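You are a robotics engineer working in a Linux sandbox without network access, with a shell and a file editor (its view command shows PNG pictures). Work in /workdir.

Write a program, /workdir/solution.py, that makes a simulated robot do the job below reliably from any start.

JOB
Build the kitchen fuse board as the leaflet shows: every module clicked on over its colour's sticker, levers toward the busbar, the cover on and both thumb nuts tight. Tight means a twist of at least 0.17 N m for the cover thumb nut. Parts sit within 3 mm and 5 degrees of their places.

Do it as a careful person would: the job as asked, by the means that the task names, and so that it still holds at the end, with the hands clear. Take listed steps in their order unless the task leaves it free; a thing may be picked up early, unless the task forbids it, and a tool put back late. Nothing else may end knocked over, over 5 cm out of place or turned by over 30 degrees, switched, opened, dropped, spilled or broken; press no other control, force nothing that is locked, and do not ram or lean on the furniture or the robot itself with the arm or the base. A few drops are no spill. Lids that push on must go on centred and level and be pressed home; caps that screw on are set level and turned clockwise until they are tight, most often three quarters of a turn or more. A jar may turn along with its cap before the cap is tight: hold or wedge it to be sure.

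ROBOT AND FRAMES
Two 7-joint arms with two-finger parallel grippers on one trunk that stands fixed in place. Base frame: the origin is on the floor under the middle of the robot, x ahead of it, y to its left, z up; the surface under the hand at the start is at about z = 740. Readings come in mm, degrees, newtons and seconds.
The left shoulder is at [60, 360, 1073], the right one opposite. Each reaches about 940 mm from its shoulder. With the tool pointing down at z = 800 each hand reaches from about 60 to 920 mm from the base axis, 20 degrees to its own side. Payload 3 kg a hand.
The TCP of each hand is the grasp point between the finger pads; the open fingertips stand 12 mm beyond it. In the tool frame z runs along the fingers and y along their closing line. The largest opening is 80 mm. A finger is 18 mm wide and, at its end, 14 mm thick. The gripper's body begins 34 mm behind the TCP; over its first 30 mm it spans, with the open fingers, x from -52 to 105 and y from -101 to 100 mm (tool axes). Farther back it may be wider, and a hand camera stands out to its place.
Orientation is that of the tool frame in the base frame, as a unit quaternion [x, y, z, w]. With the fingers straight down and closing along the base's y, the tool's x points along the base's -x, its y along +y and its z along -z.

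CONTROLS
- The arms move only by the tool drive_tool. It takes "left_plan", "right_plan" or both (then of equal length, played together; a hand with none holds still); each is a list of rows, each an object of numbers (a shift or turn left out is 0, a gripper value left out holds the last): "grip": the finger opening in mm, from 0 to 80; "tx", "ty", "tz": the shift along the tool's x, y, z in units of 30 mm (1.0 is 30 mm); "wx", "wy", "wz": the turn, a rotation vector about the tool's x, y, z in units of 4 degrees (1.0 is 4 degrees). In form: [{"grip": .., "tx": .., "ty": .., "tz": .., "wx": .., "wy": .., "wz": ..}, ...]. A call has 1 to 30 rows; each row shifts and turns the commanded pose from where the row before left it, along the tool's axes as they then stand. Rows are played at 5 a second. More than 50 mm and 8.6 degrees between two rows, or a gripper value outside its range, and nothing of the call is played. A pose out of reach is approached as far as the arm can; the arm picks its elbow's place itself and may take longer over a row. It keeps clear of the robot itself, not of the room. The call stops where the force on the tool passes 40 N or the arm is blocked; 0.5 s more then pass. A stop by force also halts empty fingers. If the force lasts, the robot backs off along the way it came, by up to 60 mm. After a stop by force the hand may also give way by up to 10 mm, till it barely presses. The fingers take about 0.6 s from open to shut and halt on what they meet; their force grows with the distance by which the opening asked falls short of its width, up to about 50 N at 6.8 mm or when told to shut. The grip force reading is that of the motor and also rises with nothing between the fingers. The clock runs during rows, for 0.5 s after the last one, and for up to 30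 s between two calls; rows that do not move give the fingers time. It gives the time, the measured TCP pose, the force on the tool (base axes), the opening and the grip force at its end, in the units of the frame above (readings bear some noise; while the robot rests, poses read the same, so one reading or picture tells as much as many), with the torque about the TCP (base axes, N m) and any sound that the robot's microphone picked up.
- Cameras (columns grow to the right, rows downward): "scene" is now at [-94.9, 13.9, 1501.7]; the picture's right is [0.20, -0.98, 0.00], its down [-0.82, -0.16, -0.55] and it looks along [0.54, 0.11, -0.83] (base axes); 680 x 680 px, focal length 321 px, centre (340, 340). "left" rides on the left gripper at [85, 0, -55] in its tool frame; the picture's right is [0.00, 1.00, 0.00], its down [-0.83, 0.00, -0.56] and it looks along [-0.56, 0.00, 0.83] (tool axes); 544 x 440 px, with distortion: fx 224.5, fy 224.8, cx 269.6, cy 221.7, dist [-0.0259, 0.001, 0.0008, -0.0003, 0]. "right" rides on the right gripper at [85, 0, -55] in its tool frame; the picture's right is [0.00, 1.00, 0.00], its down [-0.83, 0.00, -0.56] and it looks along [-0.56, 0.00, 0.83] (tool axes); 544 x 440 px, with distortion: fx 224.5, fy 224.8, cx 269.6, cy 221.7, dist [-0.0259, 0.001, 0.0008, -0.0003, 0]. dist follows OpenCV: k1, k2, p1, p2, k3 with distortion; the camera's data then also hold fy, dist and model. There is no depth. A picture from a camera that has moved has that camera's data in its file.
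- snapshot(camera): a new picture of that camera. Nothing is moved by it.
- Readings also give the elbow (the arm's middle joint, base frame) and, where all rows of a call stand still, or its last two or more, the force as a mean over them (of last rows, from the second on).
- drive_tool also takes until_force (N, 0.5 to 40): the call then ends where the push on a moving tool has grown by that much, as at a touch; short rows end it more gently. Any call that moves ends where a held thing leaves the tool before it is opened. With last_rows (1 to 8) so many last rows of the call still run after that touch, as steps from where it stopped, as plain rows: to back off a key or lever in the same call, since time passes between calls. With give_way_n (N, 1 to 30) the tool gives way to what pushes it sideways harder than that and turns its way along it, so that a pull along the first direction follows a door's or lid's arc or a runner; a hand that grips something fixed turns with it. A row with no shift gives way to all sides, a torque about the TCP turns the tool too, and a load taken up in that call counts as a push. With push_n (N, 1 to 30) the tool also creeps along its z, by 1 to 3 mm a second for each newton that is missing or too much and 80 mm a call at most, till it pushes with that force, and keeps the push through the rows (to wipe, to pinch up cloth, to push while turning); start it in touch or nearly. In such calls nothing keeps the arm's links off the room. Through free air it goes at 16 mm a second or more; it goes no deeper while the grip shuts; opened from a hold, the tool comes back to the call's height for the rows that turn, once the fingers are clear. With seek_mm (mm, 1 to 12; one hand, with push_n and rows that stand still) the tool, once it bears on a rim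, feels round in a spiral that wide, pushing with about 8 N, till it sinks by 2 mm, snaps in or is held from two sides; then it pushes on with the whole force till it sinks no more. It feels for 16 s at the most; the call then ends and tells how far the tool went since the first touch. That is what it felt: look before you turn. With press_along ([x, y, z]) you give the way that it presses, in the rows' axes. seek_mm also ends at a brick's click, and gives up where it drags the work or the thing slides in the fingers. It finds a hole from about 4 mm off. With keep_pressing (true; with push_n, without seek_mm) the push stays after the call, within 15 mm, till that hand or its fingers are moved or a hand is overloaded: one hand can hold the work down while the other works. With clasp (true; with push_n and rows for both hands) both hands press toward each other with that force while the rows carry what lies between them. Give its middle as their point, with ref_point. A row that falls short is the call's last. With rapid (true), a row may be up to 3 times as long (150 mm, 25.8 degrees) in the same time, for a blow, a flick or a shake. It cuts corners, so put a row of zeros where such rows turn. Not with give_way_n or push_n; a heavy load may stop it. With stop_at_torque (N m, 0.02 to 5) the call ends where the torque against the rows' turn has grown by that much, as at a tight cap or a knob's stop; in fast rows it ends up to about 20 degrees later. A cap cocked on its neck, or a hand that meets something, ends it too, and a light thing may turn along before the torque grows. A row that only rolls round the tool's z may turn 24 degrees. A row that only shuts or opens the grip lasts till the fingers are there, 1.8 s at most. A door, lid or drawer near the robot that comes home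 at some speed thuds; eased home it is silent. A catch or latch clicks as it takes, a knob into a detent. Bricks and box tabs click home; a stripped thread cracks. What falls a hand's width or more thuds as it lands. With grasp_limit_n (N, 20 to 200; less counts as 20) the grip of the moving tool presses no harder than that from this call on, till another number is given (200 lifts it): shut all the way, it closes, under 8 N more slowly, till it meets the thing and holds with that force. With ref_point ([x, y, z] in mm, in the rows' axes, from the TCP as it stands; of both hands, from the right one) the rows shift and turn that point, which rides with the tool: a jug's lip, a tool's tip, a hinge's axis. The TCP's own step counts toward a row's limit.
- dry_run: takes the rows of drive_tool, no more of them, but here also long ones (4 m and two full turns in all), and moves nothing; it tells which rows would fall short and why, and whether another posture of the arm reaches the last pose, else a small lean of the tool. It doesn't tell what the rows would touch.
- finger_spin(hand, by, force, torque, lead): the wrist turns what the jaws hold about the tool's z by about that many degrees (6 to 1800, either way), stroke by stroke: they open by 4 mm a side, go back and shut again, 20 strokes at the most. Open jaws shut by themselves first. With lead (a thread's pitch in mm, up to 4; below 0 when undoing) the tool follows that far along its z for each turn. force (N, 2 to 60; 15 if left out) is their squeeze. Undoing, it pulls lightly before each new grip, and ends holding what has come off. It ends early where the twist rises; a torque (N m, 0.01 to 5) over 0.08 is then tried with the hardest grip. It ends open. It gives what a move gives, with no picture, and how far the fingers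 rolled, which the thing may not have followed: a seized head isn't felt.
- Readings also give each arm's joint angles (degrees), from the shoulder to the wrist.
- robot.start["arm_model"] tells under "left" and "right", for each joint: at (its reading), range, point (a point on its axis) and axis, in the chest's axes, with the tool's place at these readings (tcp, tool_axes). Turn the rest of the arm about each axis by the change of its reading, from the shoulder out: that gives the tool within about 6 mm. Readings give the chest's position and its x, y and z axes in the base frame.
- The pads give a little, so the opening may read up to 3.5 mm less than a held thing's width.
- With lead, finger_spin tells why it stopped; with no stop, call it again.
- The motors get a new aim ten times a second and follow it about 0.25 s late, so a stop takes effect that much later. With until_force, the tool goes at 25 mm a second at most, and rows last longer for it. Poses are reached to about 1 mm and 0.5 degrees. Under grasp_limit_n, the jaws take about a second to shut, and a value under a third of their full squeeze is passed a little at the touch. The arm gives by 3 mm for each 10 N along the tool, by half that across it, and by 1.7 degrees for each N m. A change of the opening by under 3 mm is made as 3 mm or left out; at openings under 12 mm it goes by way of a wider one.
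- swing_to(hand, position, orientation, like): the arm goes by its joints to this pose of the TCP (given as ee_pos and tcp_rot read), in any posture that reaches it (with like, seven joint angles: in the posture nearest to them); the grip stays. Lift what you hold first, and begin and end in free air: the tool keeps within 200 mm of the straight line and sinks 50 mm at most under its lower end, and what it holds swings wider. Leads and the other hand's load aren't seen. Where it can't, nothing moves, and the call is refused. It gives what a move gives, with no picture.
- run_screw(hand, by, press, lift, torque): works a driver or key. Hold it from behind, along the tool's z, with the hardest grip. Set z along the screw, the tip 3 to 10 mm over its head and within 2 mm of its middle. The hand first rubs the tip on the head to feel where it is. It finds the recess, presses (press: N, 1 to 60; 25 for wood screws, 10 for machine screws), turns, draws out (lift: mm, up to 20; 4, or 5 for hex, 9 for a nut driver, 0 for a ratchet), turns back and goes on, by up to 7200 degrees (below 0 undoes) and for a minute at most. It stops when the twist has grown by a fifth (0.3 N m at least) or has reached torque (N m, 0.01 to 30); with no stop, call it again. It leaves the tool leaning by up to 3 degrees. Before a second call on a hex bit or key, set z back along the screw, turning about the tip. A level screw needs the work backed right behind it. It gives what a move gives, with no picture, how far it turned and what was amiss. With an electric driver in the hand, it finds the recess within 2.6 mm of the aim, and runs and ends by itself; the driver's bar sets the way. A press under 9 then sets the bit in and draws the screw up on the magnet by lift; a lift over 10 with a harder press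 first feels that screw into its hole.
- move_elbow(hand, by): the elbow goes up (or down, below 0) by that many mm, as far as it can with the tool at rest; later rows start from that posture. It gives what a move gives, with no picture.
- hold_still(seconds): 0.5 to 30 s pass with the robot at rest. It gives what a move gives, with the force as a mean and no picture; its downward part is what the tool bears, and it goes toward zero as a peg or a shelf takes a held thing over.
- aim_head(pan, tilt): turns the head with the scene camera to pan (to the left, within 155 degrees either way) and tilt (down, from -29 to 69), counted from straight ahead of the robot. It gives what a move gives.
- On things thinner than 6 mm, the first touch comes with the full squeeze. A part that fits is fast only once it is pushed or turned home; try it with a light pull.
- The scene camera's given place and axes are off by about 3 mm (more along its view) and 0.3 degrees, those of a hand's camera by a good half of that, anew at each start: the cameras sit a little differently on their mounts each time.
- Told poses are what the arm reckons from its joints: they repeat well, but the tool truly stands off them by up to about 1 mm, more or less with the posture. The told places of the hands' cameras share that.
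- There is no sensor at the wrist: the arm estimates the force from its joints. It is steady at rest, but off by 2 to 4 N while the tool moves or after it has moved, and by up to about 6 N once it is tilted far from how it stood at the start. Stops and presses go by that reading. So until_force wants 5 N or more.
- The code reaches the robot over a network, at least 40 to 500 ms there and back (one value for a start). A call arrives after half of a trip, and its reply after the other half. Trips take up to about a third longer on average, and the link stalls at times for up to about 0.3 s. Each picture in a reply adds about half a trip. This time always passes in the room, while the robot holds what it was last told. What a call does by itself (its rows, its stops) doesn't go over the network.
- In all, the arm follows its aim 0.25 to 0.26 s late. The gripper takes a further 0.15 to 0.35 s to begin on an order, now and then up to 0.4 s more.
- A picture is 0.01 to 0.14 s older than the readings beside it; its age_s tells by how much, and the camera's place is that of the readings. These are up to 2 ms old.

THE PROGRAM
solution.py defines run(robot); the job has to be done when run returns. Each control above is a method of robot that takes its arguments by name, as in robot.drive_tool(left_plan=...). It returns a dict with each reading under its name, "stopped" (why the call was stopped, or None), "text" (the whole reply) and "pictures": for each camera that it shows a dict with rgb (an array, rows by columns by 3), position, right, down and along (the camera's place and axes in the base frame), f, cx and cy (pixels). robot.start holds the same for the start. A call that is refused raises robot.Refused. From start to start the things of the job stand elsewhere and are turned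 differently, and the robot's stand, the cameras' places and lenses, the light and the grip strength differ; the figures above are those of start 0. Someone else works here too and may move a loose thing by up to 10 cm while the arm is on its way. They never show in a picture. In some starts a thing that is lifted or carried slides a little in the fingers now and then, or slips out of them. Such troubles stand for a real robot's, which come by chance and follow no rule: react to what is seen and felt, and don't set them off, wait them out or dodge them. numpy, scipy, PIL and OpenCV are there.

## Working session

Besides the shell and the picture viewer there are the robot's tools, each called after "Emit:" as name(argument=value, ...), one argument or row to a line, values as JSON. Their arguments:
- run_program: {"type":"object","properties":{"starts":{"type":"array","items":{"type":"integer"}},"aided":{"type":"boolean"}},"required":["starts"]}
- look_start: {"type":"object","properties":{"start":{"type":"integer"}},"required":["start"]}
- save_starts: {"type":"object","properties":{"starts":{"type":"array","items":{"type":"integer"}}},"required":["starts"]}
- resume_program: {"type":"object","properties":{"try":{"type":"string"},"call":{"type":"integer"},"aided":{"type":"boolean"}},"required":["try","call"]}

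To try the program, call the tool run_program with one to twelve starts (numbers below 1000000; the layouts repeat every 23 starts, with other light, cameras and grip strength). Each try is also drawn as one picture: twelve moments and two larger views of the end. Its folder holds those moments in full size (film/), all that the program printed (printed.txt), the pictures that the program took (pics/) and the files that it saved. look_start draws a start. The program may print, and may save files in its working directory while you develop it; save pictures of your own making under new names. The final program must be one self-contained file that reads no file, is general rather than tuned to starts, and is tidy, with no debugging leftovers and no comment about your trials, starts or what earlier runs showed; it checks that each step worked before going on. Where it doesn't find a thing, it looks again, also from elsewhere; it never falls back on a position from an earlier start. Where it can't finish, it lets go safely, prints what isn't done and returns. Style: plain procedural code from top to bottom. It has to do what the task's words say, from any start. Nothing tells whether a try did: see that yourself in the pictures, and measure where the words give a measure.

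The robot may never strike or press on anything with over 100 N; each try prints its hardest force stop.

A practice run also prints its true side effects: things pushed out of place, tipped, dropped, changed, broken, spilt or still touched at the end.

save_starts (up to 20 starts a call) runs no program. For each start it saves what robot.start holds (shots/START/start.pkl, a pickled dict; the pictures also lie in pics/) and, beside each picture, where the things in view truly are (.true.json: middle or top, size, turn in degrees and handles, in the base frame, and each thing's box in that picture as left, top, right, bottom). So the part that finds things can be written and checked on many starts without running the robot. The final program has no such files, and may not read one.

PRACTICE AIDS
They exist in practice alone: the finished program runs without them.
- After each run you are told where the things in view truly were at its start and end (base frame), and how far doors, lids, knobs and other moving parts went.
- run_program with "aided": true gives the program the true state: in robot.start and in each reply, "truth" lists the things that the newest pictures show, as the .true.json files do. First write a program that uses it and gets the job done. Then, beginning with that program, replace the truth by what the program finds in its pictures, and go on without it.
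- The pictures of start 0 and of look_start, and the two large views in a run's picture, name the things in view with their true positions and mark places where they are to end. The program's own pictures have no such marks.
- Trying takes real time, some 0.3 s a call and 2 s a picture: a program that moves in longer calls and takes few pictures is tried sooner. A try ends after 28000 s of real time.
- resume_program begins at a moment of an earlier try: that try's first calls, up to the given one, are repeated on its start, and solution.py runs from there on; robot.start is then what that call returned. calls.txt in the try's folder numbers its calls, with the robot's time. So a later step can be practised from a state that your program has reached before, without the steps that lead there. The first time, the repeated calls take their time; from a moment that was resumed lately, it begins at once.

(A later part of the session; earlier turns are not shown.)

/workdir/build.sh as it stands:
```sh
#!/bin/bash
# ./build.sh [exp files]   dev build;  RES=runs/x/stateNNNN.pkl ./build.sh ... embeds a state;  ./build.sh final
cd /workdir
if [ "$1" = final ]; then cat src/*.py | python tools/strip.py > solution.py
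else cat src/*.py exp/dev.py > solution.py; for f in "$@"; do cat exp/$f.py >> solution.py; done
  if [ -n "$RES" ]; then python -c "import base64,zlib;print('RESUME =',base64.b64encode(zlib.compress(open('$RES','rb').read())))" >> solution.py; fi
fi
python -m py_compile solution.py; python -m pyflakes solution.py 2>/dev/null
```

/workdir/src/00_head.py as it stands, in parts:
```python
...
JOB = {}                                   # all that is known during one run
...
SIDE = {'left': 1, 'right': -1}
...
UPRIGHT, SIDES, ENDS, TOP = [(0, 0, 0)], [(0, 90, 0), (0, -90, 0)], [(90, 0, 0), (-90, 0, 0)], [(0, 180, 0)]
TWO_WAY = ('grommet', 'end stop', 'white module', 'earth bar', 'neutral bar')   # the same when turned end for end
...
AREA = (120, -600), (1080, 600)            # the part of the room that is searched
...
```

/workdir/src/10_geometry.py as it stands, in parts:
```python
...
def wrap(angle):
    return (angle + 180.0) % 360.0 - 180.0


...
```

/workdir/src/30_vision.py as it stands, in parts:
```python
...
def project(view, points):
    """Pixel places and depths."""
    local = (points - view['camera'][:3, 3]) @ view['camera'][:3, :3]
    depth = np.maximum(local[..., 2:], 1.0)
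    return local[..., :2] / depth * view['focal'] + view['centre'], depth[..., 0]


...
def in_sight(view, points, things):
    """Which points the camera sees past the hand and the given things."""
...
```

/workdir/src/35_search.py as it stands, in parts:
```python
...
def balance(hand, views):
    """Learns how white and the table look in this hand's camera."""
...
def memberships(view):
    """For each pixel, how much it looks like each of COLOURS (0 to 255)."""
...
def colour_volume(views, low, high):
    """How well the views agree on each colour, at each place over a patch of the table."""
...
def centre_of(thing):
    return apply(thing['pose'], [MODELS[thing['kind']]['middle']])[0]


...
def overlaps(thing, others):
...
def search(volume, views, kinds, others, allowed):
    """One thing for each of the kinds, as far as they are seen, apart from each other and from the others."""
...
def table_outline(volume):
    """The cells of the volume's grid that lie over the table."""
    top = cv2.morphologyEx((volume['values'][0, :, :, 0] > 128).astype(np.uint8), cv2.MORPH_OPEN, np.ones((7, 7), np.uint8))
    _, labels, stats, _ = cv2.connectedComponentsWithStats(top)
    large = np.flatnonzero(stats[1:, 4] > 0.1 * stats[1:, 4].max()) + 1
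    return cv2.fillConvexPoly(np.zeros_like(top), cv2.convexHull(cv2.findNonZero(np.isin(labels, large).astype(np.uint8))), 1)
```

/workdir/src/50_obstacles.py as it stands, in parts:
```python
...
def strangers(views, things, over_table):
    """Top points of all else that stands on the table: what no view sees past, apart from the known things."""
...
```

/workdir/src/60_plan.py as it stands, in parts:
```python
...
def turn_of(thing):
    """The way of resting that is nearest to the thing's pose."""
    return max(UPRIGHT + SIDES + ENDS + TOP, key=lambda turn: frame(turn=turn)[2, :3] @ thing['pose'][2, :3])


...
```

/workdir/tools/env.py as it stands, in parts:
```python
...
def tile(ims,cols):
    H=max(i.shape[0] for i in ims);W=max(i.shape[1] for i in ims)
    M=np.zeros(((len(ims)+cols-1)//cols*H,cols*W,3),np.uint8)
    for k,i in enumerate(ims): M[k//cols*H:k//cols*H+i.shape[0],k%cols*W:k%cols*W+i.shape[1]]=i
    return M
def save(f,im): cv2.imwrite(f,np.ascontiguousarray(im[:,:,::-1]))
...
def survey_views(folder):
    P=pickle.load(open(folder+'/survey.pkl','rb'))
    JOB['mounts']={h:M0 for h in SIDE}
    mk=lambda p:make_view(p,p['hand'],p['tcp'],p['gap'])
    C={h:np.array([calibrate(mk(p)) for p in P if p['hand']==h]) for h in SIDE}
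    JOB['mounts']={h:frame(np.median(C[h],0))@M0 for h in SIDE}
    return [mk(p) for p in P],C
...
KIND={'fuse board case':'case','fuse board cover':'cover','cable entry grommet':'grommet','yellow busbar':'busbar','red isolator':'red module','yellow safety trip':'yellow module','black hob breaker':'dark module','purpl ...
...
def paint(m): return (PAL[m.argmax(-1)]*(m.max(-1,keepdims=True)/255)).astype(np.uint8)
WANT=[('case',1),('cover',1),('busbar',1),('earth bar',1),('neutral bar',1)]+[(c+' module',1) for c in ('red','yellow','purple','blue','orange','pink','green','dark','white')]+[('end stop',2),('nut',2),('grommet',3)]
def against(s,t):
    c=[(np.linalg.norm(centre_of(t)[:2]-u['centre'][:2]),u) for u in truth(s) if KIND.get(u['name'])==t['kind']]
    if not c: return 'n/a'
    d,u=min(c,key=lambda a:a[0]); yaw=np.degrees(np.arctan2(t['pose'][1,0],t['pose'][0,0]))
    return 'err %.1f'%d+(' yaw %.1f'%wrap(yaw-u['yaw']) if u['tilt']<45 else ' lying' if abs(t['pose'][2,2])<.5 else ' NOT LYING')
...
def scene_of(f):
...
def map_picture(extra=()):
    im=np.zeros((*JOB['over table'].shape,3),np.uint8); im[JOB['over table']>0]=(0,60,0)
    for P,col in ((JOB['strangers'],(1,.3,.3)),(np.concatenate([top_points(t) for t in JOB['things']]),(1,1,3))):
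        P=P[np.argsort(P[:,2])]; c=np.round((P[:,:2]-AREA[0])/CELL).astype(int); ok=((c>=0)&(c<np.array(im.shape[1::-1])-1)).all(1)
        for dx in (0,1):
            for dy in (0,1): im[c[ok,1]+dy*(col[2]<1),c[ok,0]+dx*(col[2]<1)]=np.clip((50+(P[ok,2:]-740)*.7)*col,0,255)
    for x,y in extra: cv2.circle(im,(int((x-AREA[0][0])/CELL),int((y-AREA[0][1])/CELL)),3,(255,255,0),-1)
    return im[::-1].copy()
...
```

View /workdir/view/b.png

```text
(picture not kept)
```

```bash
cd /workdir && ./build.sh e11 && tail -12 solution.py
```

```text
(no output)
```

Emit:
run_program(
  starts=[24,25,26,27,28,29,31,32,34,35],
)

```text
start 24: the program ran to its end; ended at 37 s after 28 calls; force stops 0; side effects: none; picture: runs/014_start24/film.png
truly, at the start (base frame, mm): fuse board case middle [522.0, 87.0, 776.0], turned 172.0 degrees; cable entry grommet middle [346.0, 207.0, 751.0], turned 129.0 degrees; cable entry grommet middle [245.0, 97.0, 751.0], turned -54.0 degrees; cable entry grommet middle [358.0, -27.0, 751.0], turned -125.0 degrees; yellow busbar middle [565.0, 236.0, 753.0], turned -179.0 degrees; fuse board cover middle [557.0, -120.0, 754.0], turned 177.0 degrees; red isolator middle [342.0, -178.0, 758.0], turned 51.0 degrees; yellow safety trip middle [259.0, -140.0, 758.0], turned -8.0 degrees; black hob breaker middle [775.0, -8.0, 777.0], turned 179.0 degrees; purple oven breaker middle [869.0, -95.0, 777.0], turned -179.0 degrees; blue worktop breaker middle [403.0, -70.0, 777.0], turned 180.0 degrees; orange washer breaker middle [741.0, 146.0, 777.0], turned -176.0 degrees; pink fridge breaker middle [759.0, -119.0, 777.0], turned -168.0 degrees; green lighting breaker middle [707.0, 22.0, 777.0], turned -174.0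 degrees; blanking module middle [907.0, 209.0, 749.0], turned -16.0 degrees; rail end stop middle [815.0, 110.0, 759.0], turned -151.0 degrees
truly, at the end (base frame, mm): fuse board case middle [522.0, 87.0, 776.0], turned 172.0 degrees; cable entry grommet middle [346.0, 207.0, 751.0], turned 129.0 degrees; cable entry grommet middle [245.0, 97.0, 751.0], turned -54.0 degrees; cable entry grommet middle [358.0, -27.0, 751.0], turned -125.0 degrees; yellow busbar middle [565.0, 236.0, 753.0], turned -179.0 degrees; fuse board cover middle [557.0, -120.0, 754.0], turned 177.0 degrees; red isolator middle [342.0, -178.0, 758.0], turned 51.0 degrees; yellow safety trip middle [259.0, -140.0, 758.0], turned -8.0 degrees; black hob breaker middle [775.0, -8.0, 777.0], turned 179.0 degrees; purple oven breaker middle [869.0, -95.0, 777.0], turned -179.0 degrees; blue worktop breaker middle [403.0, -70.0, 777.0], turned 180.0 degrees; orange washer breaker middle [741.0, 146.0, 777.0], turned -176.0 degrees; pink fridge breaker middle [759.0, -119.0, 777.0], turned -168.0 degrees; green lighting breaker middle [707.0, 22.0, 777.0], turned -174.0 degrees; blanking module middle [907.0, 209.0, 749.0], turned -16.0 degrees; rail end stop middle [815.0, 110.0, 759.0], turned -151.0 degrees

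start 25: the program ran to its end; ended at 34 s after 28 calls; force stops 0; side effects: none; picture: runs/014_start25/film.png
truly, at the start (base frame, mm): fuse board case middle [564.0, -25.0, 776.0], turned 180.0 degrees; cable entry grommet middle [279.0, -42.0, 751.0], turned -82.0 degrees; cable entry grommet middle [364.0, -250.0, 751.0], turned 113.0 degrees; cable entry grommet middle [310.0, -78.0, 751.0], turned 97.0 degrees; yellow busbar middle [282.0, 52.0, 753.0], turned 178.0 degrees; fuse board cover middle [579.0, -226.0, 754.0], turned -180.0 degrees; red isolator middle [537.0, 137.0, 758.0], turned 104.0 degrees; yellow safety trip middle [271.0, -288.0, 758.0], turned -115.0 degrees; black hob breaker middle [794.0, -41.0, 777.0], turned 172.0 degrees; purple oven breaker middle [884.0, -88.0, 777.0], turned 180.0 degrees; blue worktop breaker middle [391.0, -175.0, 777.0], turned 160.0 degrees; orange washer breaker middle [694.0, 120.0, 777.0], turned 165.0 degrees; pink fridge breaker middle [848.0, -93.0, 777.0], turned 179.0 degrees; green lighting breaker middle [731.0, 19.0, 777.0], turned -155.0 degrees; blanking module middle [822.0, -243.0, 749.0], turned 175.0 degrees; rail end stop middle [804.0, 41.0, 759.0], turned 166.0 degrees
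truly, at the end (base frame, mm): fuse board case middle [564.0, -25.0, 776.0], turned 180.0 degrees; cable entry grommet middle [279.0, -42.0, 751.0], turned -82.0 degrees; cable entry grommet middle [364.0, -250.0, 751.0], turned 113.0 degrees; cable entry grommet middle [310.0, -78.0, 751.0], turned 97.0 degrees; yellow busbar middle [282.0, 52.0, 753.0], turned 178.0 degrees; fuse board cover middle [579.0, -226.0, 754.0], turned -180.0 degrees; red isolator middle [537.0, 137.0, 758.0], turned 104.0 degrees; yellow safety trip middle [271.0, -288.0, 758.0], turned -115.0 degrees; black hob breaker middle [794.0, -41.0, 777.0], turned 172.0 degrees; purple oven breaker middle [884.0, -88.0, 777.0], turned 180.0 degrees; blue worktop breaker middle [391.0, -175.0, 777.0], turned 160.0 degrees; orange washer breaker middle [694.0, 120.0, 777.0], turned 165.0 degrees; pink fridge breaker middle [848.0, -93.0, 777.0], turned 179.0 degrees; green lighting breaker middle [731.0, 19.0, 777.0], turned -155.0 degrees; blanking module middle [822.0, -243.0, 749.0], turned 175.0 degrees; rail end stop middle [804.0, 41.0, 759.0], turned 166.0 degrees

start 26: the program ran to its end; ended at 44 s after 28 calls; force stops 0; side effects: none; picture: runs/014_start26/film.png
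truly, at the start (base frame, mm): fuse board case middle [569.0, -14.0, 776.0], turned -178.0 degrees; cable entry grommet middle [519.0, 223.0, 751.0], turned -28.0 degrees; cable entry grommet middle [241.0, -46.0, 751.0], turned -118.0 degrees; cable entry grommet middle [300.0, -34.0, 751.0], turned 13.0 degrees; yellow busbar middle [253.0, 152.0, 753.0], turned 60.0 degrees; fuse board cover middle [570.0, -207.0, 754.0], turned 180.0 degrees; red isolator middle [389.0, -269.0, 758.0], turned 105.0 degrees; yellow safety trip middle [318.0, -110.0, 758.0], turned -158.0 degrees; black hob breaker middle [792.0, -31.0, 777.0], turned -173.0 degrees; purple oven breaker middle [754.0, -221.0, 777.0], turned -172.0 degrees; blue worktop breaker middle [408.0, -159.0, 777.0], turned -179.0 degrees; orange washer breaker middle [734.0, 63.0, 777.0], turned -173.0 degrees; pink fridge breaker middle [814.0, -199.0, 777.0], turned 147.0 degrees; green lighting breaker middle [745.0, -74.0, 777.0], turned 175.0 degrees; blanking module middle [812.0, 162.0, 749.0], turned 3.0 degrees; rail end stop middle [871.0, -88.0, 759.0], turned -158.0 degrees
truly, at the end (base frame, mm): fuse board case middle [569.0, -14.0, 776.0], turned -178.0 degrees; cable entry grommet middle [519.0, 223.0, 751.0], turned -28.0 degrees; cable entry grommet middle [241.0, -46.0, 751.0], turned -118.0 degrees; cable entry grommet middle [300.0, -34.0, 751.0], turned 13.0 degrees; yellow busbar middle [253.0, 152.0, 753.0], turned 60.0 degrees; fuse board cover middle [570.0, -207.0, 754.0], turned 180.0 degrees; red isolator middle [389.0, -269.0, 758.0], turned 105.0 degrees; yellow safety trip middle [318.0, -110.0, 758.0], turned -158.0 degrees; black hob breaker middle [792.0, -31.0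, 777.0], turned -173.0 degrees; purple oven breaker middle [754.0, -221.0, 777.0], turned -172.0 degrees; blue worktop breaker middle [408.0, -159.0, 777.0], turned -179.0 degrees; orange washer breaker middle [734.0, 63.0, 777.0], turned -173.0 degrees; pink fridge breaker middle [814.0, -199.0, 777.0], turned 147.0 degrees; green lighting breaker middle [745.0, -74.0, 777.0], turned 175.0 degrees; blanking module middle [812.0, 162.0, 749.0], turned 3.0 degrees; rail end stop middle [871.0, -88.0, 759.0], turned -158.0 degrees

start 27: the program ran to its end; ended at 42 s after 28 calls; force stops 0; side effects: none; picture: runs/014_start27/film.png
truly, at the start (base frame, mm): fuse board case middle [565.0, 20.0, 776.0], turned -179.0 degrees; cable entry grommet middle [361.0, 225.0, 751.0], turned -156.0 degrees; cable entry grommet middle [429.0, 263.0, 751.0], turned -38.0 degrees; cable entry grommet middle [294.0, -188.0, 751.0], turned 114.0 degrees; yellow busbar middle [234.0, 44.0, 753.0], turned 97.0 degrees; fuse board cover middle [570.0, -157.0, 754.0], turned 180.0 degrees; red isolator middle [303.0, -99.0, 777.0], turned 163.0 degrees; yellow safety trip middle [308.0, 64.0, 758.0], turned 178.0 degrees; black hob breaker middle [791.0, -6.0, 777.0], turned 170.0 degrees; purple oven breaker middle [899.0, -118.0, 777.0], turned 168.0 degrees; blue worktop breaker middle [399.0, -168.0, 777.0], turned 175.0 degrees; orange washer breaker middle [674.0, 181.0, 777.0], turned 160.0 degrees; pink fridge breaker middle [742.0, -141.0, 777.0], turned -162.0 degrees; green lighting breaker middle [745.0, 12.0, 777.0], turned 180.0 degrees; blanking module middle [563.0, 242.0, 749.0], turned 169.0 degrees; rail end stop middle [838.0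, -56.0, 759.0], turned -161.0 degrees
truly, at the end (base frame, mm): fuse board case middle [565.0, 20.0, 776.0], turned -179.0 degrees; cable entry grommet middle [361.0, 225.0, 751.0], turned -156.0 degrees; cable entry grommet middle [429.0, 263.0, 751.0], turned -38.0 degrees; cable entry grommet middle [294.0, -188.0, 751.0], turned 114.0 degrees; yellow busbar middle [234.0, 44.0, 753.0], turned 97.0 degrees; fuse board cover middle [570.0, -157.0, 754.0], turned 180.0 degrees; red isolator middle [303.0, -99.0, 777.0], turned 163.0 degrees; yellow safety trip middle [308.0, 64.0, 758.0], turned 178.0 degrees; black hob breaker middle [791.0, -6.0, 777.0], turned 170.0 degrees; purple oven breaker middle [899.0, -118.0, 777.0], turned 168.0 degrees; blue worktop breaker middle [399.0, -168.0, 777.0], turned 175.0 degrees; orange washer breaker middle [674.0, 181.0, 777.0], turned 160.0 degrees; pink fridge breaker middle [742.0, -141.0, 777.0], turned -162.0 degrees; green lighting breaker middle [745.0, 12.0, 777.0], turned 180.0 degrees; blanking module middle [563.0, 242.0, 749.0], turned 169.0 degrees; rail end stop middle [838.0, -56.0, 759.0], turned -161.0 degrees

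start 28: the program ran to its end; ended at 35 s after 28 calls; force stops 0; side effects: none; picture: runs/014_start28/film.png
truly, at the start (base frame, mm): fuse board case middle [524.0, 126.0, 776.0], turned 178.0 degrees; cable entry grommet middle [258.0, -16.0, 751.0], turned 63.0 degrees; cable entry grommet middle [537.0, 288.0, 751.0], turned -159.0 degrees; cable entry grommet middle [251.0, 46.0, 751.0], turned -132.0 degrees; yellow busbar middle [360.0, 125.0, 753.0], turned 80.0 degrees; fuse board cover middle [555.0, -67.0, 754.0], turned -178.0 degrees; red isolator middle [306.0, -103.0, 758.0], turned -11.0 degrees; yellow safety trip middle [317.0, 308.0, 758.0], turned -125.0 degrees; black hob breaker middle [747.0, -59.0, 777.0], turned -145.0 degrees; purple oven breaker middle [875.0, -17.0, 777.0], turned 174.0 degrees; blue worktop breaker middle [394.0, -39.0, 777.0], turned 177.0 degrees; orange washer breaker middle [774.0, 156.0, 777.0], turned -166.0 degrees; pink fridge breaker middle [799.0, 43.0, 777.0], turned -144.0 degrees; green lighting breaker middle [716.0, 93.0, 777.0], turned -159.0 degrees; blanking module middle [690.0, 310.0, 749.0], turned 151.0 degrees; rail end stop middle [796.0, 291.0, 759.0], turned -166.0 degrees
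truly, at the end (base frame, mm): fuse board case middle [524.0, 126.0, 776.0], turned 178.0 degrees; cable entry grommet middle [258.0, -16.0, 751.0], turned 63.0 degrees; cable entry grommet middle [537.0, 288.0, 751.0], turned -159.0 degrees; cable entry grommet middle [251.0, 46.0, 751.0], turned -132.0 degrees; yellow busbar middle [360.0, 125.0, 753.0], turned 80.0 degrees; fuse board cover middle [555.0, -67.0, 754.0], turned -178.0 degrees; red isolator middle [306.0, -103.0, 758.0], turned -11.0 degrees; yellow safety trip middle [317.0, 308.0, 758.0], turned -125.0 degrees; black hob breaker middle [747.0, -59.0, 777.0], turned -145.0 degrees; purple oven breaker middle [875.0, -17.0, 777.0], turned 174.0 degrees; blue worktop breaker middle [394.0, -39.0, 777.0], turned 177.0 degrees; orange washer breaker middle [774.0, 156.0, 777.0], turned -166.0 degrees; pink fridge breaker middle [799.0, 43.0, 777.0], turned -144.0 degrees; green lighting breaker middle [716.0, 93.0, 777.0], turned -159.0 degrees; blanking module middle [690.0, 310.0, 749.0], turned 151.0 degrees; rail end stop middle [796.0, 291.0, 759.0], turned -166.0 degrees

start 29: the program ran to its end; ended at 34 s after 28 calls; force stops 0; side effects: none; picture: runs/014_start29/film.png
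truly, at the start (base frame, mm): fuse board case middle [575.0, 23.0, 776.0], turned -178.0 degrees; cable entry grommet middle [354.0, 196.0, 751.0], turned -97.0 degrees; cable entry grommet middle [495.0, 156.0, 751.0], turned -156.0 degrees; cable entry grommet middle [409.0, 3.0, 751.0], turned 8.0 degrees; yellow busbar middle [224.0, -5.0, 753.0], turned -90.0 degrees; fuse board cover middle [563.0, -166.0, 754.0], turned 179.0 degrees; red isolator middle [339.0, -216.0, 758.0], turned 79.0 degrees; yellow safety trip middle [384.0, 114.0, 758.0], turned 102.0 degrees; black hob breaker middle [796.0, -41.0, 777.0], turned 177.0 degrees; purple oven breaker middle [890.0, -15.0, 777.0], turned 179.0 degrees; blue worktop breaker middle [403.0, -120.0, 777.0], turned 180.0 degrees; orange washer breaker middle [743.0, 57.0, 777.0], turned 163.0 degrees; pink fridge breaker middle [774.0, -165.0, 777.0], turned -150.0 degrees; green lighting breaker middle [759.0, -54.0, 777.0], turned 179.0 degrees; blanking module middle [614.0, 255.0, 749.0], turned -170.0 degrees; rail end stop middle [826.0, 190.0, 759.0], turned -147.0 degrees
truly, at the end (base frame, mm): fuse board case middle [575.0, 23.0, 776.0], turned -178.0 degrees; cable entry grommet middle [354.0, 196.0, 751.0], turned -97.0 degrees; cable entry grommet middle [495.0, 156.0, 751.0], turned -156.0 degrees; cable entry grommet middle [409.0, 3.0, 751.0], turned 8.0 degrees; yellow busbar middle [224.0, -5.0, 753.0], turned -90.0 degrees; fuse board cover middle [563.0, -166.0, 754.0], turned 179.0 degrees; red isolator middle [339.0, -216.0, 758.0], turned 79.0 degrees; yellow safety trip middle [384.0, 114.0, 758.0], turned 102.0 degrees; black hob breaker middle [796.0, -41.0, 777.0], turned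 177.0 degrees; purple oven breaker middle [890.0, -15.0, 777.0], turned 179.0 degrees; blue worktop breaker middle [403.0, -120.0, 777.0], turned 180.0 degrees; orange washer breaker middle [743.0, 57.0, 777.0], turned 163.0 degrees; pink fridge breaker middle [774.0, -165.0, 777.0], turned -150.0 degrees; green lighting breaker middle [759.0, -54.0, 777.0], turned 179.0 degrees; blanking module middle [614.0, 255.0, 749.0], turned -170.0 degrees; rail end stop middle [826.0, 190.0, 759.0], turned -147.0 degrees

start 31: the program ran to its end; ended at 36 s after 28 calls; force stops 0; side effects: none; picture: runs/014_start31/film.png
truly, at the start (base frame, mm): fuse board case middle [576.0, 35.0, 776.0], turned -177.0 degrees; cable entry grommet middle [391.0, 51.0, 751.0], turned 168.0 degrees; cable entry grommet middle [522.0, 260.0, 751.0], turned 35.0 degrees; cable entry grommet middle [270.0, 23.0, 751.0], turned -19.0 degrees; yellow busbar middle [304.0, 157.0, 753.0], turned 79.0 degrees; fuse board cover middle [574.0, -166.0, 754.0], turned 177.0 degrees; red isolator middle [340.0, -216.0, 758.0], turned 18.0 degrees; yellow safety trip middle [251.0, -159.0, 758.0], turned 9.0 degrees; black hob breaker middle [785.0, -54.0, 777.0], turned 174.0 degrees; purple oven breaker middle [879.0, -84.0, 777.0], turned -179.0 degrees; blue worktop breaker middle [389.0, -17.0, 777.0], turned 149.0 degrees; orange washer breaker middle [767.0, 118.0, 777.0], turned -171.0 degrees; pink fridge breaker middle [827.0, -83.0, 777.0], turned 174.0 degrees; green lighting breaker middle [739.0, -37.0, 777.0], turned 170.0 degrees; blanking module middle [841.0, 162.0, 749.0], turned -2.0 degrees; rail end stop middle [832.0, 55.0, 759.0], turned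 -165.0 degrees
truly, at the end (base frame, mm): fuse board case middle [576.0, 35.0, 776.0], turned -177.0 degrees; cable entry grommet middle [391.0, 51.0, 751.0], turned 168.0 degrees; cable entry grommet middle [522.0, 260.0, 751.0], turned 35.0 degrees; cable entry grommet middle [270.0, 23.0, 751.0], turned -19.0 degrees; yellow busbar middle [304.0, 157.0, 753.0], turned 79.0 degrees; fuse board cover middle [574.0, -166.0, 754.0], turned 177.0 degrees; red isolator middle [340.0, -216.0, 758.0], turned 18.0 degrees; yellow safety trip middle [251.0, -159.0, 758.0], turned 9.0 degrees; black hob breaker middle [785.0, -54.0, 777.0], turned 174.0 degrees; purple oven breaker middle [879.0, -84.0, 777.0], turned -179.0 degrees; blue worktop breaker middle [389.0, -17.0, 777.0], turned 149.0 degrees; orange washer breaker middle [767.0, 118.0, 777.0], turned -171.0 degrees; pink fridge breaker middle [827.0, -83.0, 777.0], turned 174.0 degrees; green lighting breaker middle [739.0, -37.0, 777.0], turned 170.0 degrees; blanking module middle [841.0, 162.0, 749.0], turned -2.0 degrees; rail end stop middle [832.0, 55.0, 759.0], turned -165.0 degrees

start 32: the program ran to its end; ended at 42 s after 28 calls; force stops 0; side effects: none; picture: runs/014_start32/film.png
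truly, at the start (base frame, mm): fuse board case middle [584.0, 33.0, 776.0], turned 178.0 degrees; cable entry grommet middle [357.0, -46.0, 751.0], turned 166.0 degrees; cable entry grommet middle [340.0, -231.0, 751.0], turned -54.0 degrees; cable entry grommet middle [470.0, 177.0, 751.0], turned 140.0 degrees; yellow busbar middle [401.0, 220.0, 753.0], turned 85.0 degrees; fuse board cover middle [582.0, -176.0, 754.0], turned 179.0 degrees; red isolator middle [336.0, -124.0, 777.0], turned 173.0 degrees; yellow safety trip middle [239.0, -146.0, 777.0], turned 180.0 degrees; black hob breaker middle [791.0, 72.0, 777.0], turned -171.0 degrees; purple oven breaker middle [901.0, -47.0, 777.0], turned -179.0 degrees; blue worktop breaker middle [398.0, -134.0, 777.0], turned -178.0 degrees; orange washer breaker middle [659.0, 198.0, 777.0], turned 148.0 degrees; pink fridge breaker middle [815.0, -161.0, 777.0], turned 161.0 degrees; green lighting breaker middle [746.0, -111.0, 777.0], turned 165.0 degrees; blanking module middle [551.0, 224.0, 749.0], turned -65.0 degrees; rail end stop middle [757.0, 154.0, 759.0], turned -163.0 degrees
truly, at the end (base frame, mm): fuse board case middle [584.0, 33.0, 776.0], turned 178.0 degrees; cable entry grommet middle [357.0, -46.0, 751.0], turned 166.0 degrees; cable entry grommet middle [340.0, -231.0, 751.0], turned -54.0 degrees; cable entry grommet middle [470.0, 177.0, 751.0], turned 140.0 degrees; yellow busbar middle [401.0, 220.0, 753.0], turned 85.0 degrees; fuse board cover middle [582.0, -176.0, 754.0], turned 179.0 degrees; red isolator middle [336.0, -124.0, 777.0], turned 173.0 degrees; yellow safety trip middle [239.0, -146.0, 777.0], turned 180.0 degrees; black hob breaker middle [791.0, 72.0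, 777.0], turned -171.0 degrees; purple oven breaker middle [901.0, -47.0, 777.0], turned -179.0 degrees; blue worktop breaker middle [398.0, -134.0, 777.0], turned -178.0 degrees; orange washer breaker middle [659.0, 198.0, 777.0], turned 148.0 degrees; pink fridge breaker middle [815.0, -161.0, 777.0], turned 161.0 degrees; green lighting breaker middle [746.0, -111.0, 777.0], turned 165.0 degrees; blanking module middle [551.0, 224.0, 749.0], turned -65.0 degrees; rail end stop middle [757.0, 154.0, 759.0], turned -163.0 degrees

start 34: the program ran to its end; ended at 34 s after 28 calls; force stops 0; side effects: none; picture: runs/014_start34/film.png
truly, at the start (base frame, mm): fuse board case middle [591.0, 124.0, 776.0], turned 98.0 degrees; cable entry grommet middle [258.0, -182.0, 751.0], turned -4.0 degrees; cable entry grommet middle [241.0, 80.0, 751.0], turned 86.0 degrees; cable entry grommet middle [296.0, 199.0, 751.0], turned 67.0 degrees; yellow busbar middle [388.0, 46.0, 753.0], turned 78.0 degrees; fuse board cover middle [572.0, -143.0, 754.0], turned -173.0 degrees; red isolator middle [354.0, -123.0, 777.0], turned 176.0 degrees; yellow safety trip middle [271.0, -100.0, 758.0], turned 96.0 degrees; black hob breaker middle [775.0, -152.0, 777.0], turned -148.0 degrees; purple oven breaker middle [911.0, -66.0, 777.0], turned -174.0 degrees; blue worktop breaker middle [403.0, -163.0, 777.0], turned -176.0 degrees; orange washer breaker middle [733.0, 138.0, 777.0], turned -159.0 degrees; pink fridge breaker middle [801.0, -27.0, 777.0], turned -176.0 degrees; green lighting breaker middle [733.0, 8.0, 777.0], turned -179.0 degrees; blanking module middle [787.0, 96.0, 773.0], turned -175.0 degrees; rail end stop middle [858.0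, -16.0, 759.0], turned 157.0 degrees
truly, at the end (base frame, mm): fuse board case middle [591.0, 124.0, 776.0], turned 98.0 degrees; cable entry grommet middle [258.0, -182.0, 751.0], turned -4.0 degrees; cable entry grommet middle [241.0, 80.0, 751.0], turned 86.0 degrees; cable entry grommet middle [296.0, 199.0, 751.0], turned 67.0 degrees; yellow busbar middle [388.0, 46.0, 753.0], turned 78.0 degrees; fuse board cover middle [572.0, -143.0, 754.0], turned -173.0 degrees; red isolator middle [354.0, -123.0, 777.0], turned 176.0 degrees; yellow safety trip middle [271.0, -100.0, 758.0], turned 96.0 degrees; black hob breaker middle [775.0, -152.0, 777.0], turned -148.0 degrees; purple oven breaker middle [911.0, -66.0, 777.0], turned -174.0 degrees; blue worktop breaker middle [403.0, -163.0, 777.0], turned -176.0 degrees; orange washer breaker middle [733.0, 138.0, 777.0], turned -159.0 degrees; pink fridge breaker middle [801.0, -27.0, 777.0], turned -176.0 degrees; green lighting breaker middle [733.0, 8.0, 777.0], turned -179.0 degrees; blanking module middle [787.0, 96.0, 773.0], turned -175.0 degrees; rail end stop middle [858.0, -16.0, 759.0], turned 157.0 degrees

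start 35: the program ran to its end; ended at 39 s after 28 calls; force stops 0; side effects: none; picture: runs/014_start35/film.png
truly, at the start (base frame, mm): fuse board case middle [570.0, 35.0, 776.0], turned 180.0 degrees; cable entry grommet middle [405.0, 2.0, 751.0], turned -95.0 degrees; cable entry grommet middle [488.0, 179.0, 751.0], turned 77.0 degrees; cable entry grommet middle [324.0, 5.0, 751.0], turned -149.0 degrees; yellow busbar middle [422.0, 205.0, 753.0], turned -94.0 degrees; fuse board cover middle [569.0, -151.0, 754.0], turned 180.0 degrees; red isolator middle [345.0, -88.0, 777.0], turned 179.0 degrees; yellow safety trip middle [263.0, -80.0, 777.0], turned -165.0 degrees; black hob breaker middle [787.0, 4.0, 777.0], turned -159.0 degrees; purple oven breaker middle [900.0, -90.0, 777.0], turned -158.0 degrees; blue worktop breaker middle [391.0, -176.0, 777.0], turned -177.0 degrees; orange washer breaker middle [692.0, 194.0, 777.0], turned -162.0 degrees; pink fridge breaker middle [811.0, -109.0, 777.0], turned -175.0 degrees; green lighting breaker middle [729.0, -61.0, 777.0], turned -172.0 degrees; blanking module middle [747.0, -174.0, 749.0], turned -175.0 degrees; rail end stop middle [856.0, 130.0, 759.0], turned 168.0 degrees
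truly, at the end (base frame, mm): fuse board case middle [570.0, 35.0, 776.0], turned 180.0 degrees; cable entry grommet middle [405.0, 2.0, 751.0], turned -95.0 degrees; cable entry grommet middle [488.0, 179.0, 751.0], turned 77.0 degrees; cable entry grommet middle [324.0, 5.0, 751.0], turned -149.0 degrees; yellow busbar middle [422.0, 205.0, 753.0], turned -94.0 degrees; fuse board cover middle [569.0, -151.0, 754.0], turned 180.0 degrees; red isolator middle [345.0, -88.0, 777.0], turned 179.0 degrees; yellow safety trip middle [263.0, -80.0, 777.0], turned -165.0 degrees; black hob breaker middle [787.0, 4.0, 777.0], turned -159.0 degrees; purple oven breaker middle [900.0, -90.0, 777.0], turned -158.0 degrees; blue worktop breaker middle [391.0, -176.0, 777.0], turned -177.0 degrees; orange washer breaker middle [692.0, 194.0, 777.0], turned -162.0 degrees; pink fridge breaker middle [811.0, -109.0, 777.0], turned -175.0 degrees; green lighting breaker middle [729.0, -61.0, 777.0], turned -172.0 degrees; blanking module middle [747.0, -174.0, 749.0], turned -175.0 degrees; rail end stop middle [856.0, 130.0, 759.0], turned 168.0 degrees
```

```bash
cd /workdir && cat > tools/tsearch.py <<'E'
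exec(open('/workdir/tools/env.py').read())
for f in sys.argv[1:]:
    s=int(f.split('start')[1])
    V,C=survey_views(f)
    for h in SIDE: balance(h,V)
    t0=time.time(); vol=colour_volume(V,*AREA); JOB['debug']=[]
    allowed=table_outline(vol); kinds=[k for k,n in WANT for _ in range(n)]
    found=search(vol,V,kinds,[],allowed); out=[]
    for i,t in enumerate(found):
        t['number']=i
        k=t['kind']; kinds.remove(k); r=[u for u in found if u['kind']==k]
        alt=max([u['merit'] for u in JOB['debug'] if u['kind']==k and not overlaps(u,[w for w in found if w['kind']!=k]) and all(np.linalg.norm(centre_of(u)-centre_of(t))>3 or abs(u['pose'][2,2]-t['pose'][2,2])>.5 or (k not in TWO_WAY and u['pose'][:3,1]@t['pose'][:3,1]<0) for t in r)]+[0])
        a=against(s,t); bad=a!='n/a' and (float(a.split()[1])>3 and not (k=='end stop' and any(float(against(s,u).split()[1])<3 for u in r)) or 'NOT' in a or ('yaw' in a and k!='end stop' and abs(wrap(float(a.split()[3])*(2 if k in TWO_WAY else 1)))>10 and k!='grommet')) or (k in ('grommet','end stop','nut') and turn_of(t) not in UPRIGHT)
        if bad or alt>.85*t['merit'] or t['merit']<.12: print(s,'BAD' if bad else '   ','%-14s'%k,centre_of(t).round(0),'m %.2f c %.2f s %.2f merit %.2f alt %.2f'%(t['match'],t['colour'],t['sharpness'],t['merit'],alt/t['merit']),a)
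    print(s,'missing',kinds,'time',round(time.time()-t0,1),'min merit %.2f'%min(t['merit'] for t in found))
    pickle.dump({'things':found,'over table':allowed,'strangers':strangers(V,found,allowed)},open(f'/workdir/view/scene{s}.pkl','wb'))
E
export OMP_NUM_THREADS=1; ls -d runs/010_* runs/014_* | xargs -P2 -n7 python tools/tsearch.py | sort -s -k1,1n
python - <<'E'
exec(open('/workdir/tools/env.py').read())
ims=[]
for f in sorted(glob.glob('runs/01[04]_*'),key=lambda f:f[-2:]):
    scene_of(f); ims.append(map_picture()[40:])
save('view/a.png',tile(ims,5))
E
```

```text
23 missing [] time 16.0 min merit 0.17
24 missing [] time 16.0 min merit 0.15
25 BAD end stop       [1053. -473.  744.] m 0.59 c 0.71 s 0.22 merit 0.12 alt 0.80 err 570.9 yaw -137.0
25 missing ['earth bar', 'end stop'] time 15.3 min merit 0.12
26 missing [] time 16.5 min merit 0.21
27 BAD end stop       [813. 183. 759.] m 0.65 c 0.72 s 0.48 merit 0.28 alt 0.41 err 240.2 yaw 177.8
27 BAD end stop       [1055. -426.  744.] m 0.70 c 0.86 s 0.18 merit 0.13 alt 0.91 err 428.7 yaw 179.1
27 BAD white module   [558. 229. 748.] m 0.64 c 0.72 s 0.19 merit 0.11 alt 0.17 err 14.0 lying
27 missing [] time 14.5 min merit 0.11
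28 missing [] time 15.6 min merit 0.19
29 missing [] time 15.1 min merit 0.13
30 BAD end stop       [ 886. -113.  759.] m 0.61 c 0.81 s 0.36 merit 0.22 alt 0.23 err 158.6 yaw -35.6
30 BAD grommet        [ 559. -116.  746.] m 0.66 c 0.67 s 0.27 merit 0.15 alt 1.25 err 1.9 yaw -143.3
30 missing ['end stop'] time 14.2 min merit 0.15
31 missing [] time 15.5 min merit 0.19
32 missing [] time 16.2 min merit 0.20
33 missing [] time 15.9 min merit 0.21
34 missing [] time 16.3 min merit 0.19
35 missing [] time 15.4 min merit 0.16
37 missing [] time 15.6 min merit 0.18
```

View /workdir/view/a.png

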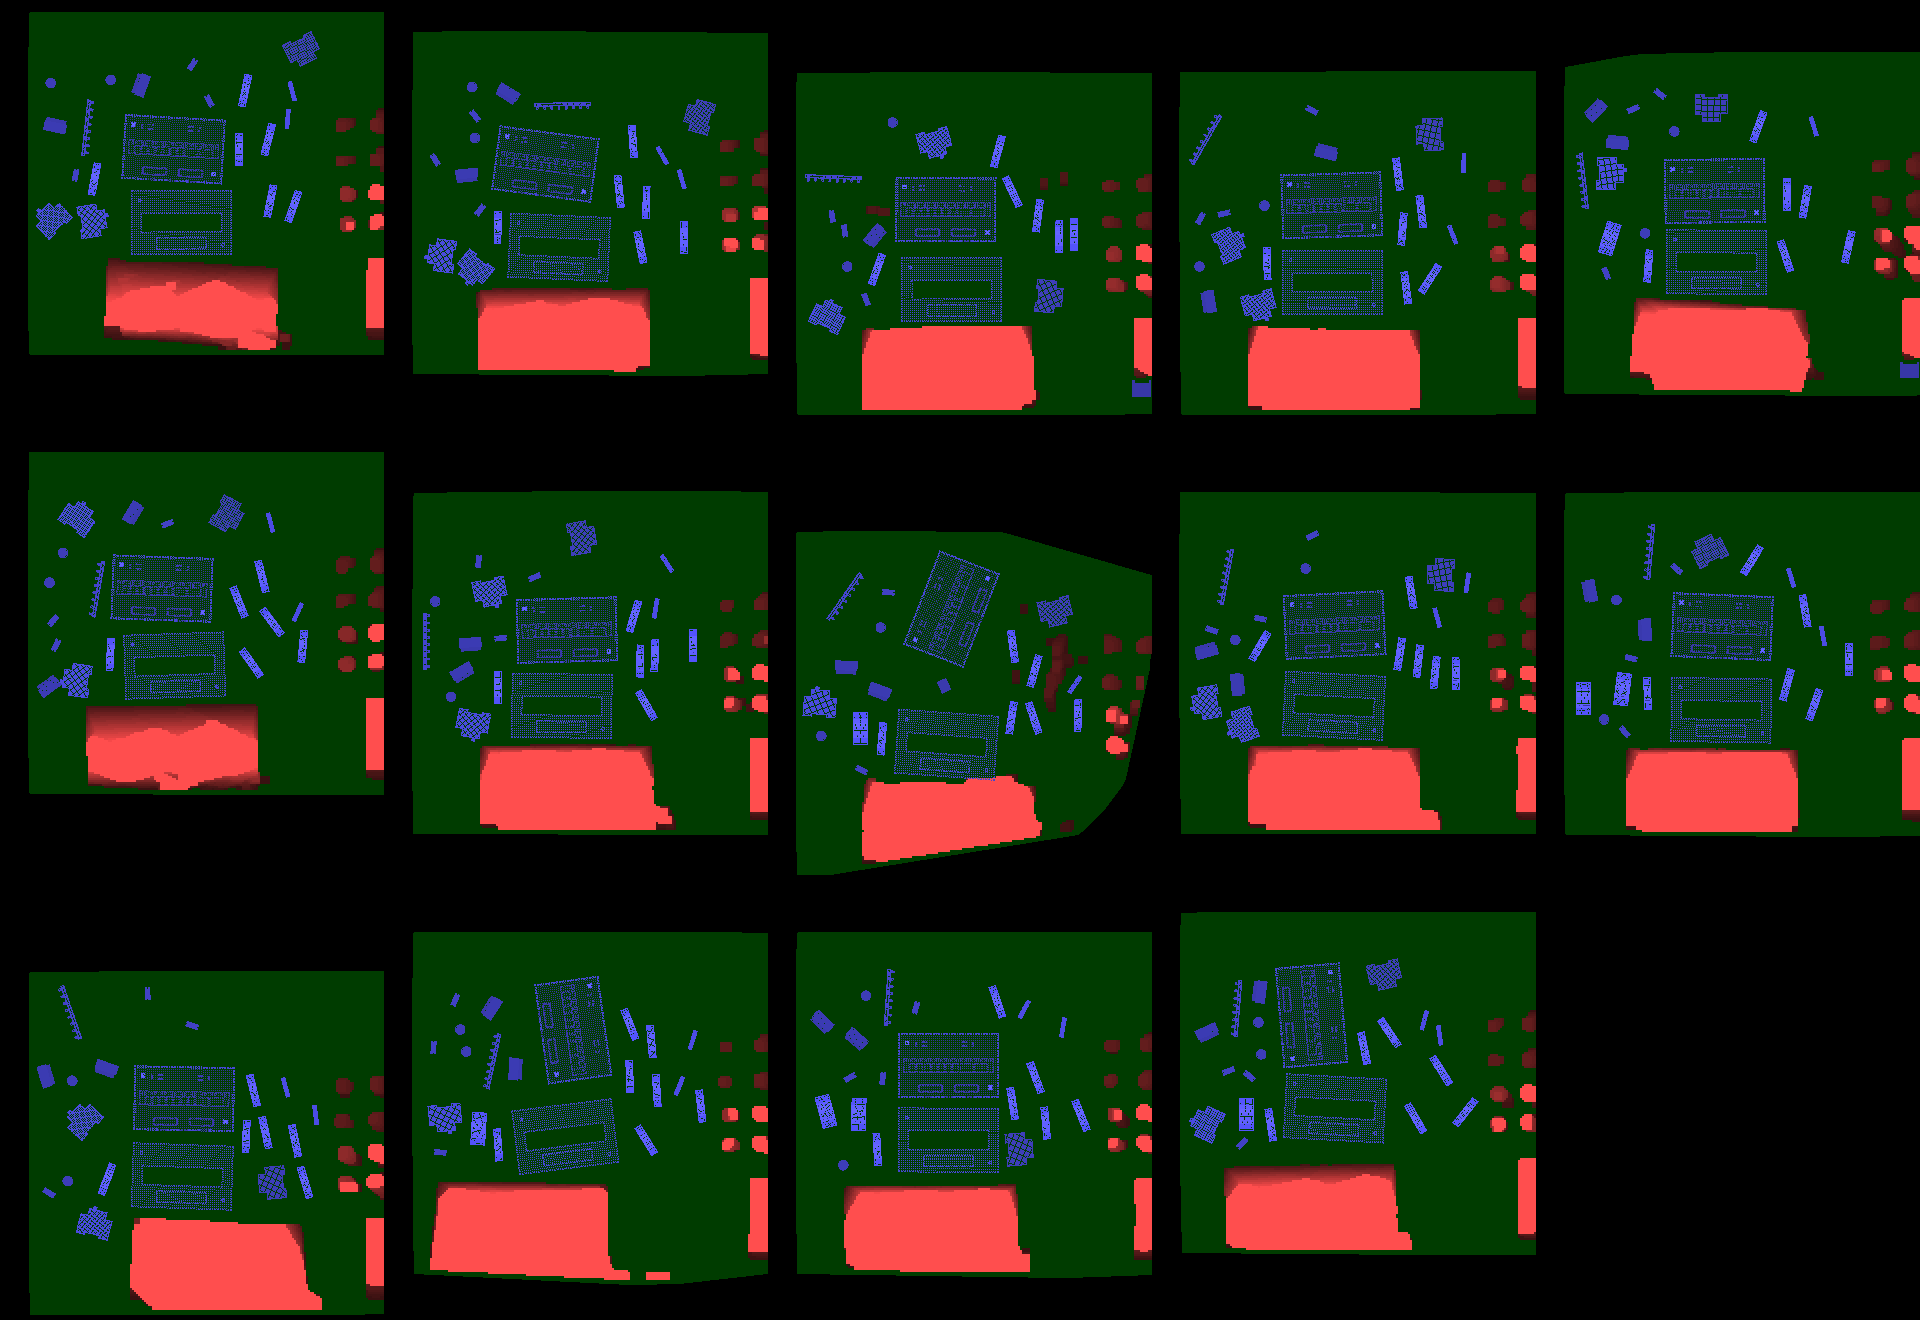

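```bash
cd /workdir
python - <<'E'
exec(open('/workdir/tools/env.py').read())
ims=[]
for s,xy in ((25,(804,41)),(25,(330,-40)),(27,(838,-56)),(27,(563,242)),(30,(740,-90))):
    V,C=survey_views(glob.glob('runs/01[04]_start%d'%s)[0])
    for h in SIDE: balance(h,V)
    print(s,{h:np.round(JOB['tints'][h],2).tolist() for h in SIDE})
    P=np.array([[*xy,755.]]); V=[v for v in V if in_sight(v,P,[])[0]]; V.sort(key=lambda v:np.linalg.norm(v['camera'][:3,3]-P[0]))
    for v in V[:3]:
        u=project(v,P)[0][0]; M=np.array([[2.5,0,125-2.5*u[0]],[0,2.5,100-2.5*u[1]]])
        ims+= [cv2.warpAffine((255*(v['image']/255)**.7).astype(np.uint8),M,(250,200),flags=cv2.INTER_CUBIC),cv2.warpAffine(paint(memberships(v)),M,(250,200),flags=0)]
save('view/a.png',tile(ims,6))
E
```

```text
25 {'left': [[-0.029999999329447746, 0.029999999329447746], [-0.15000000596046448, -0.18000000715255737]], 'right': [[0.0, 0.0], [-0.15000000596046448, -0.18000000715255737]]}
25 {'left': [[-0.029999999329447746, 0.029999999329447746], [-0.15000000596046448, -0.18000000715255737]], 'right': [[0.0, 0.0], [-0.15000000596046448, -0.18000000715255737]]}
27 {'left': [[0.03999999910593033, -0.009999999776482582], [-0.10999999940395355, -0.1899999976158142]], 'right': [[0.029999999329447746, -0.019999999552965164], [-0.12999999523162842, -0.18000000715255737]]}
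27 {'left': [[0.03999999910593033, -0.009999999776482582], [-0.10999999940395355, -0.1899999976158142]], 'right': [[0.029999999329447746, -0.019999999552965164], [-0.12999999523162842, -0.18000000715255737]]}
30 {'left': [[0.05999999865889549, -0.03999999910593033], [-0.11999999731779099, -0.1599999964237213]], 'right': [[0.05999999865889549, -0.05000000074505806], [-0.11999999731779099, -0.17000000178813934]]}
```

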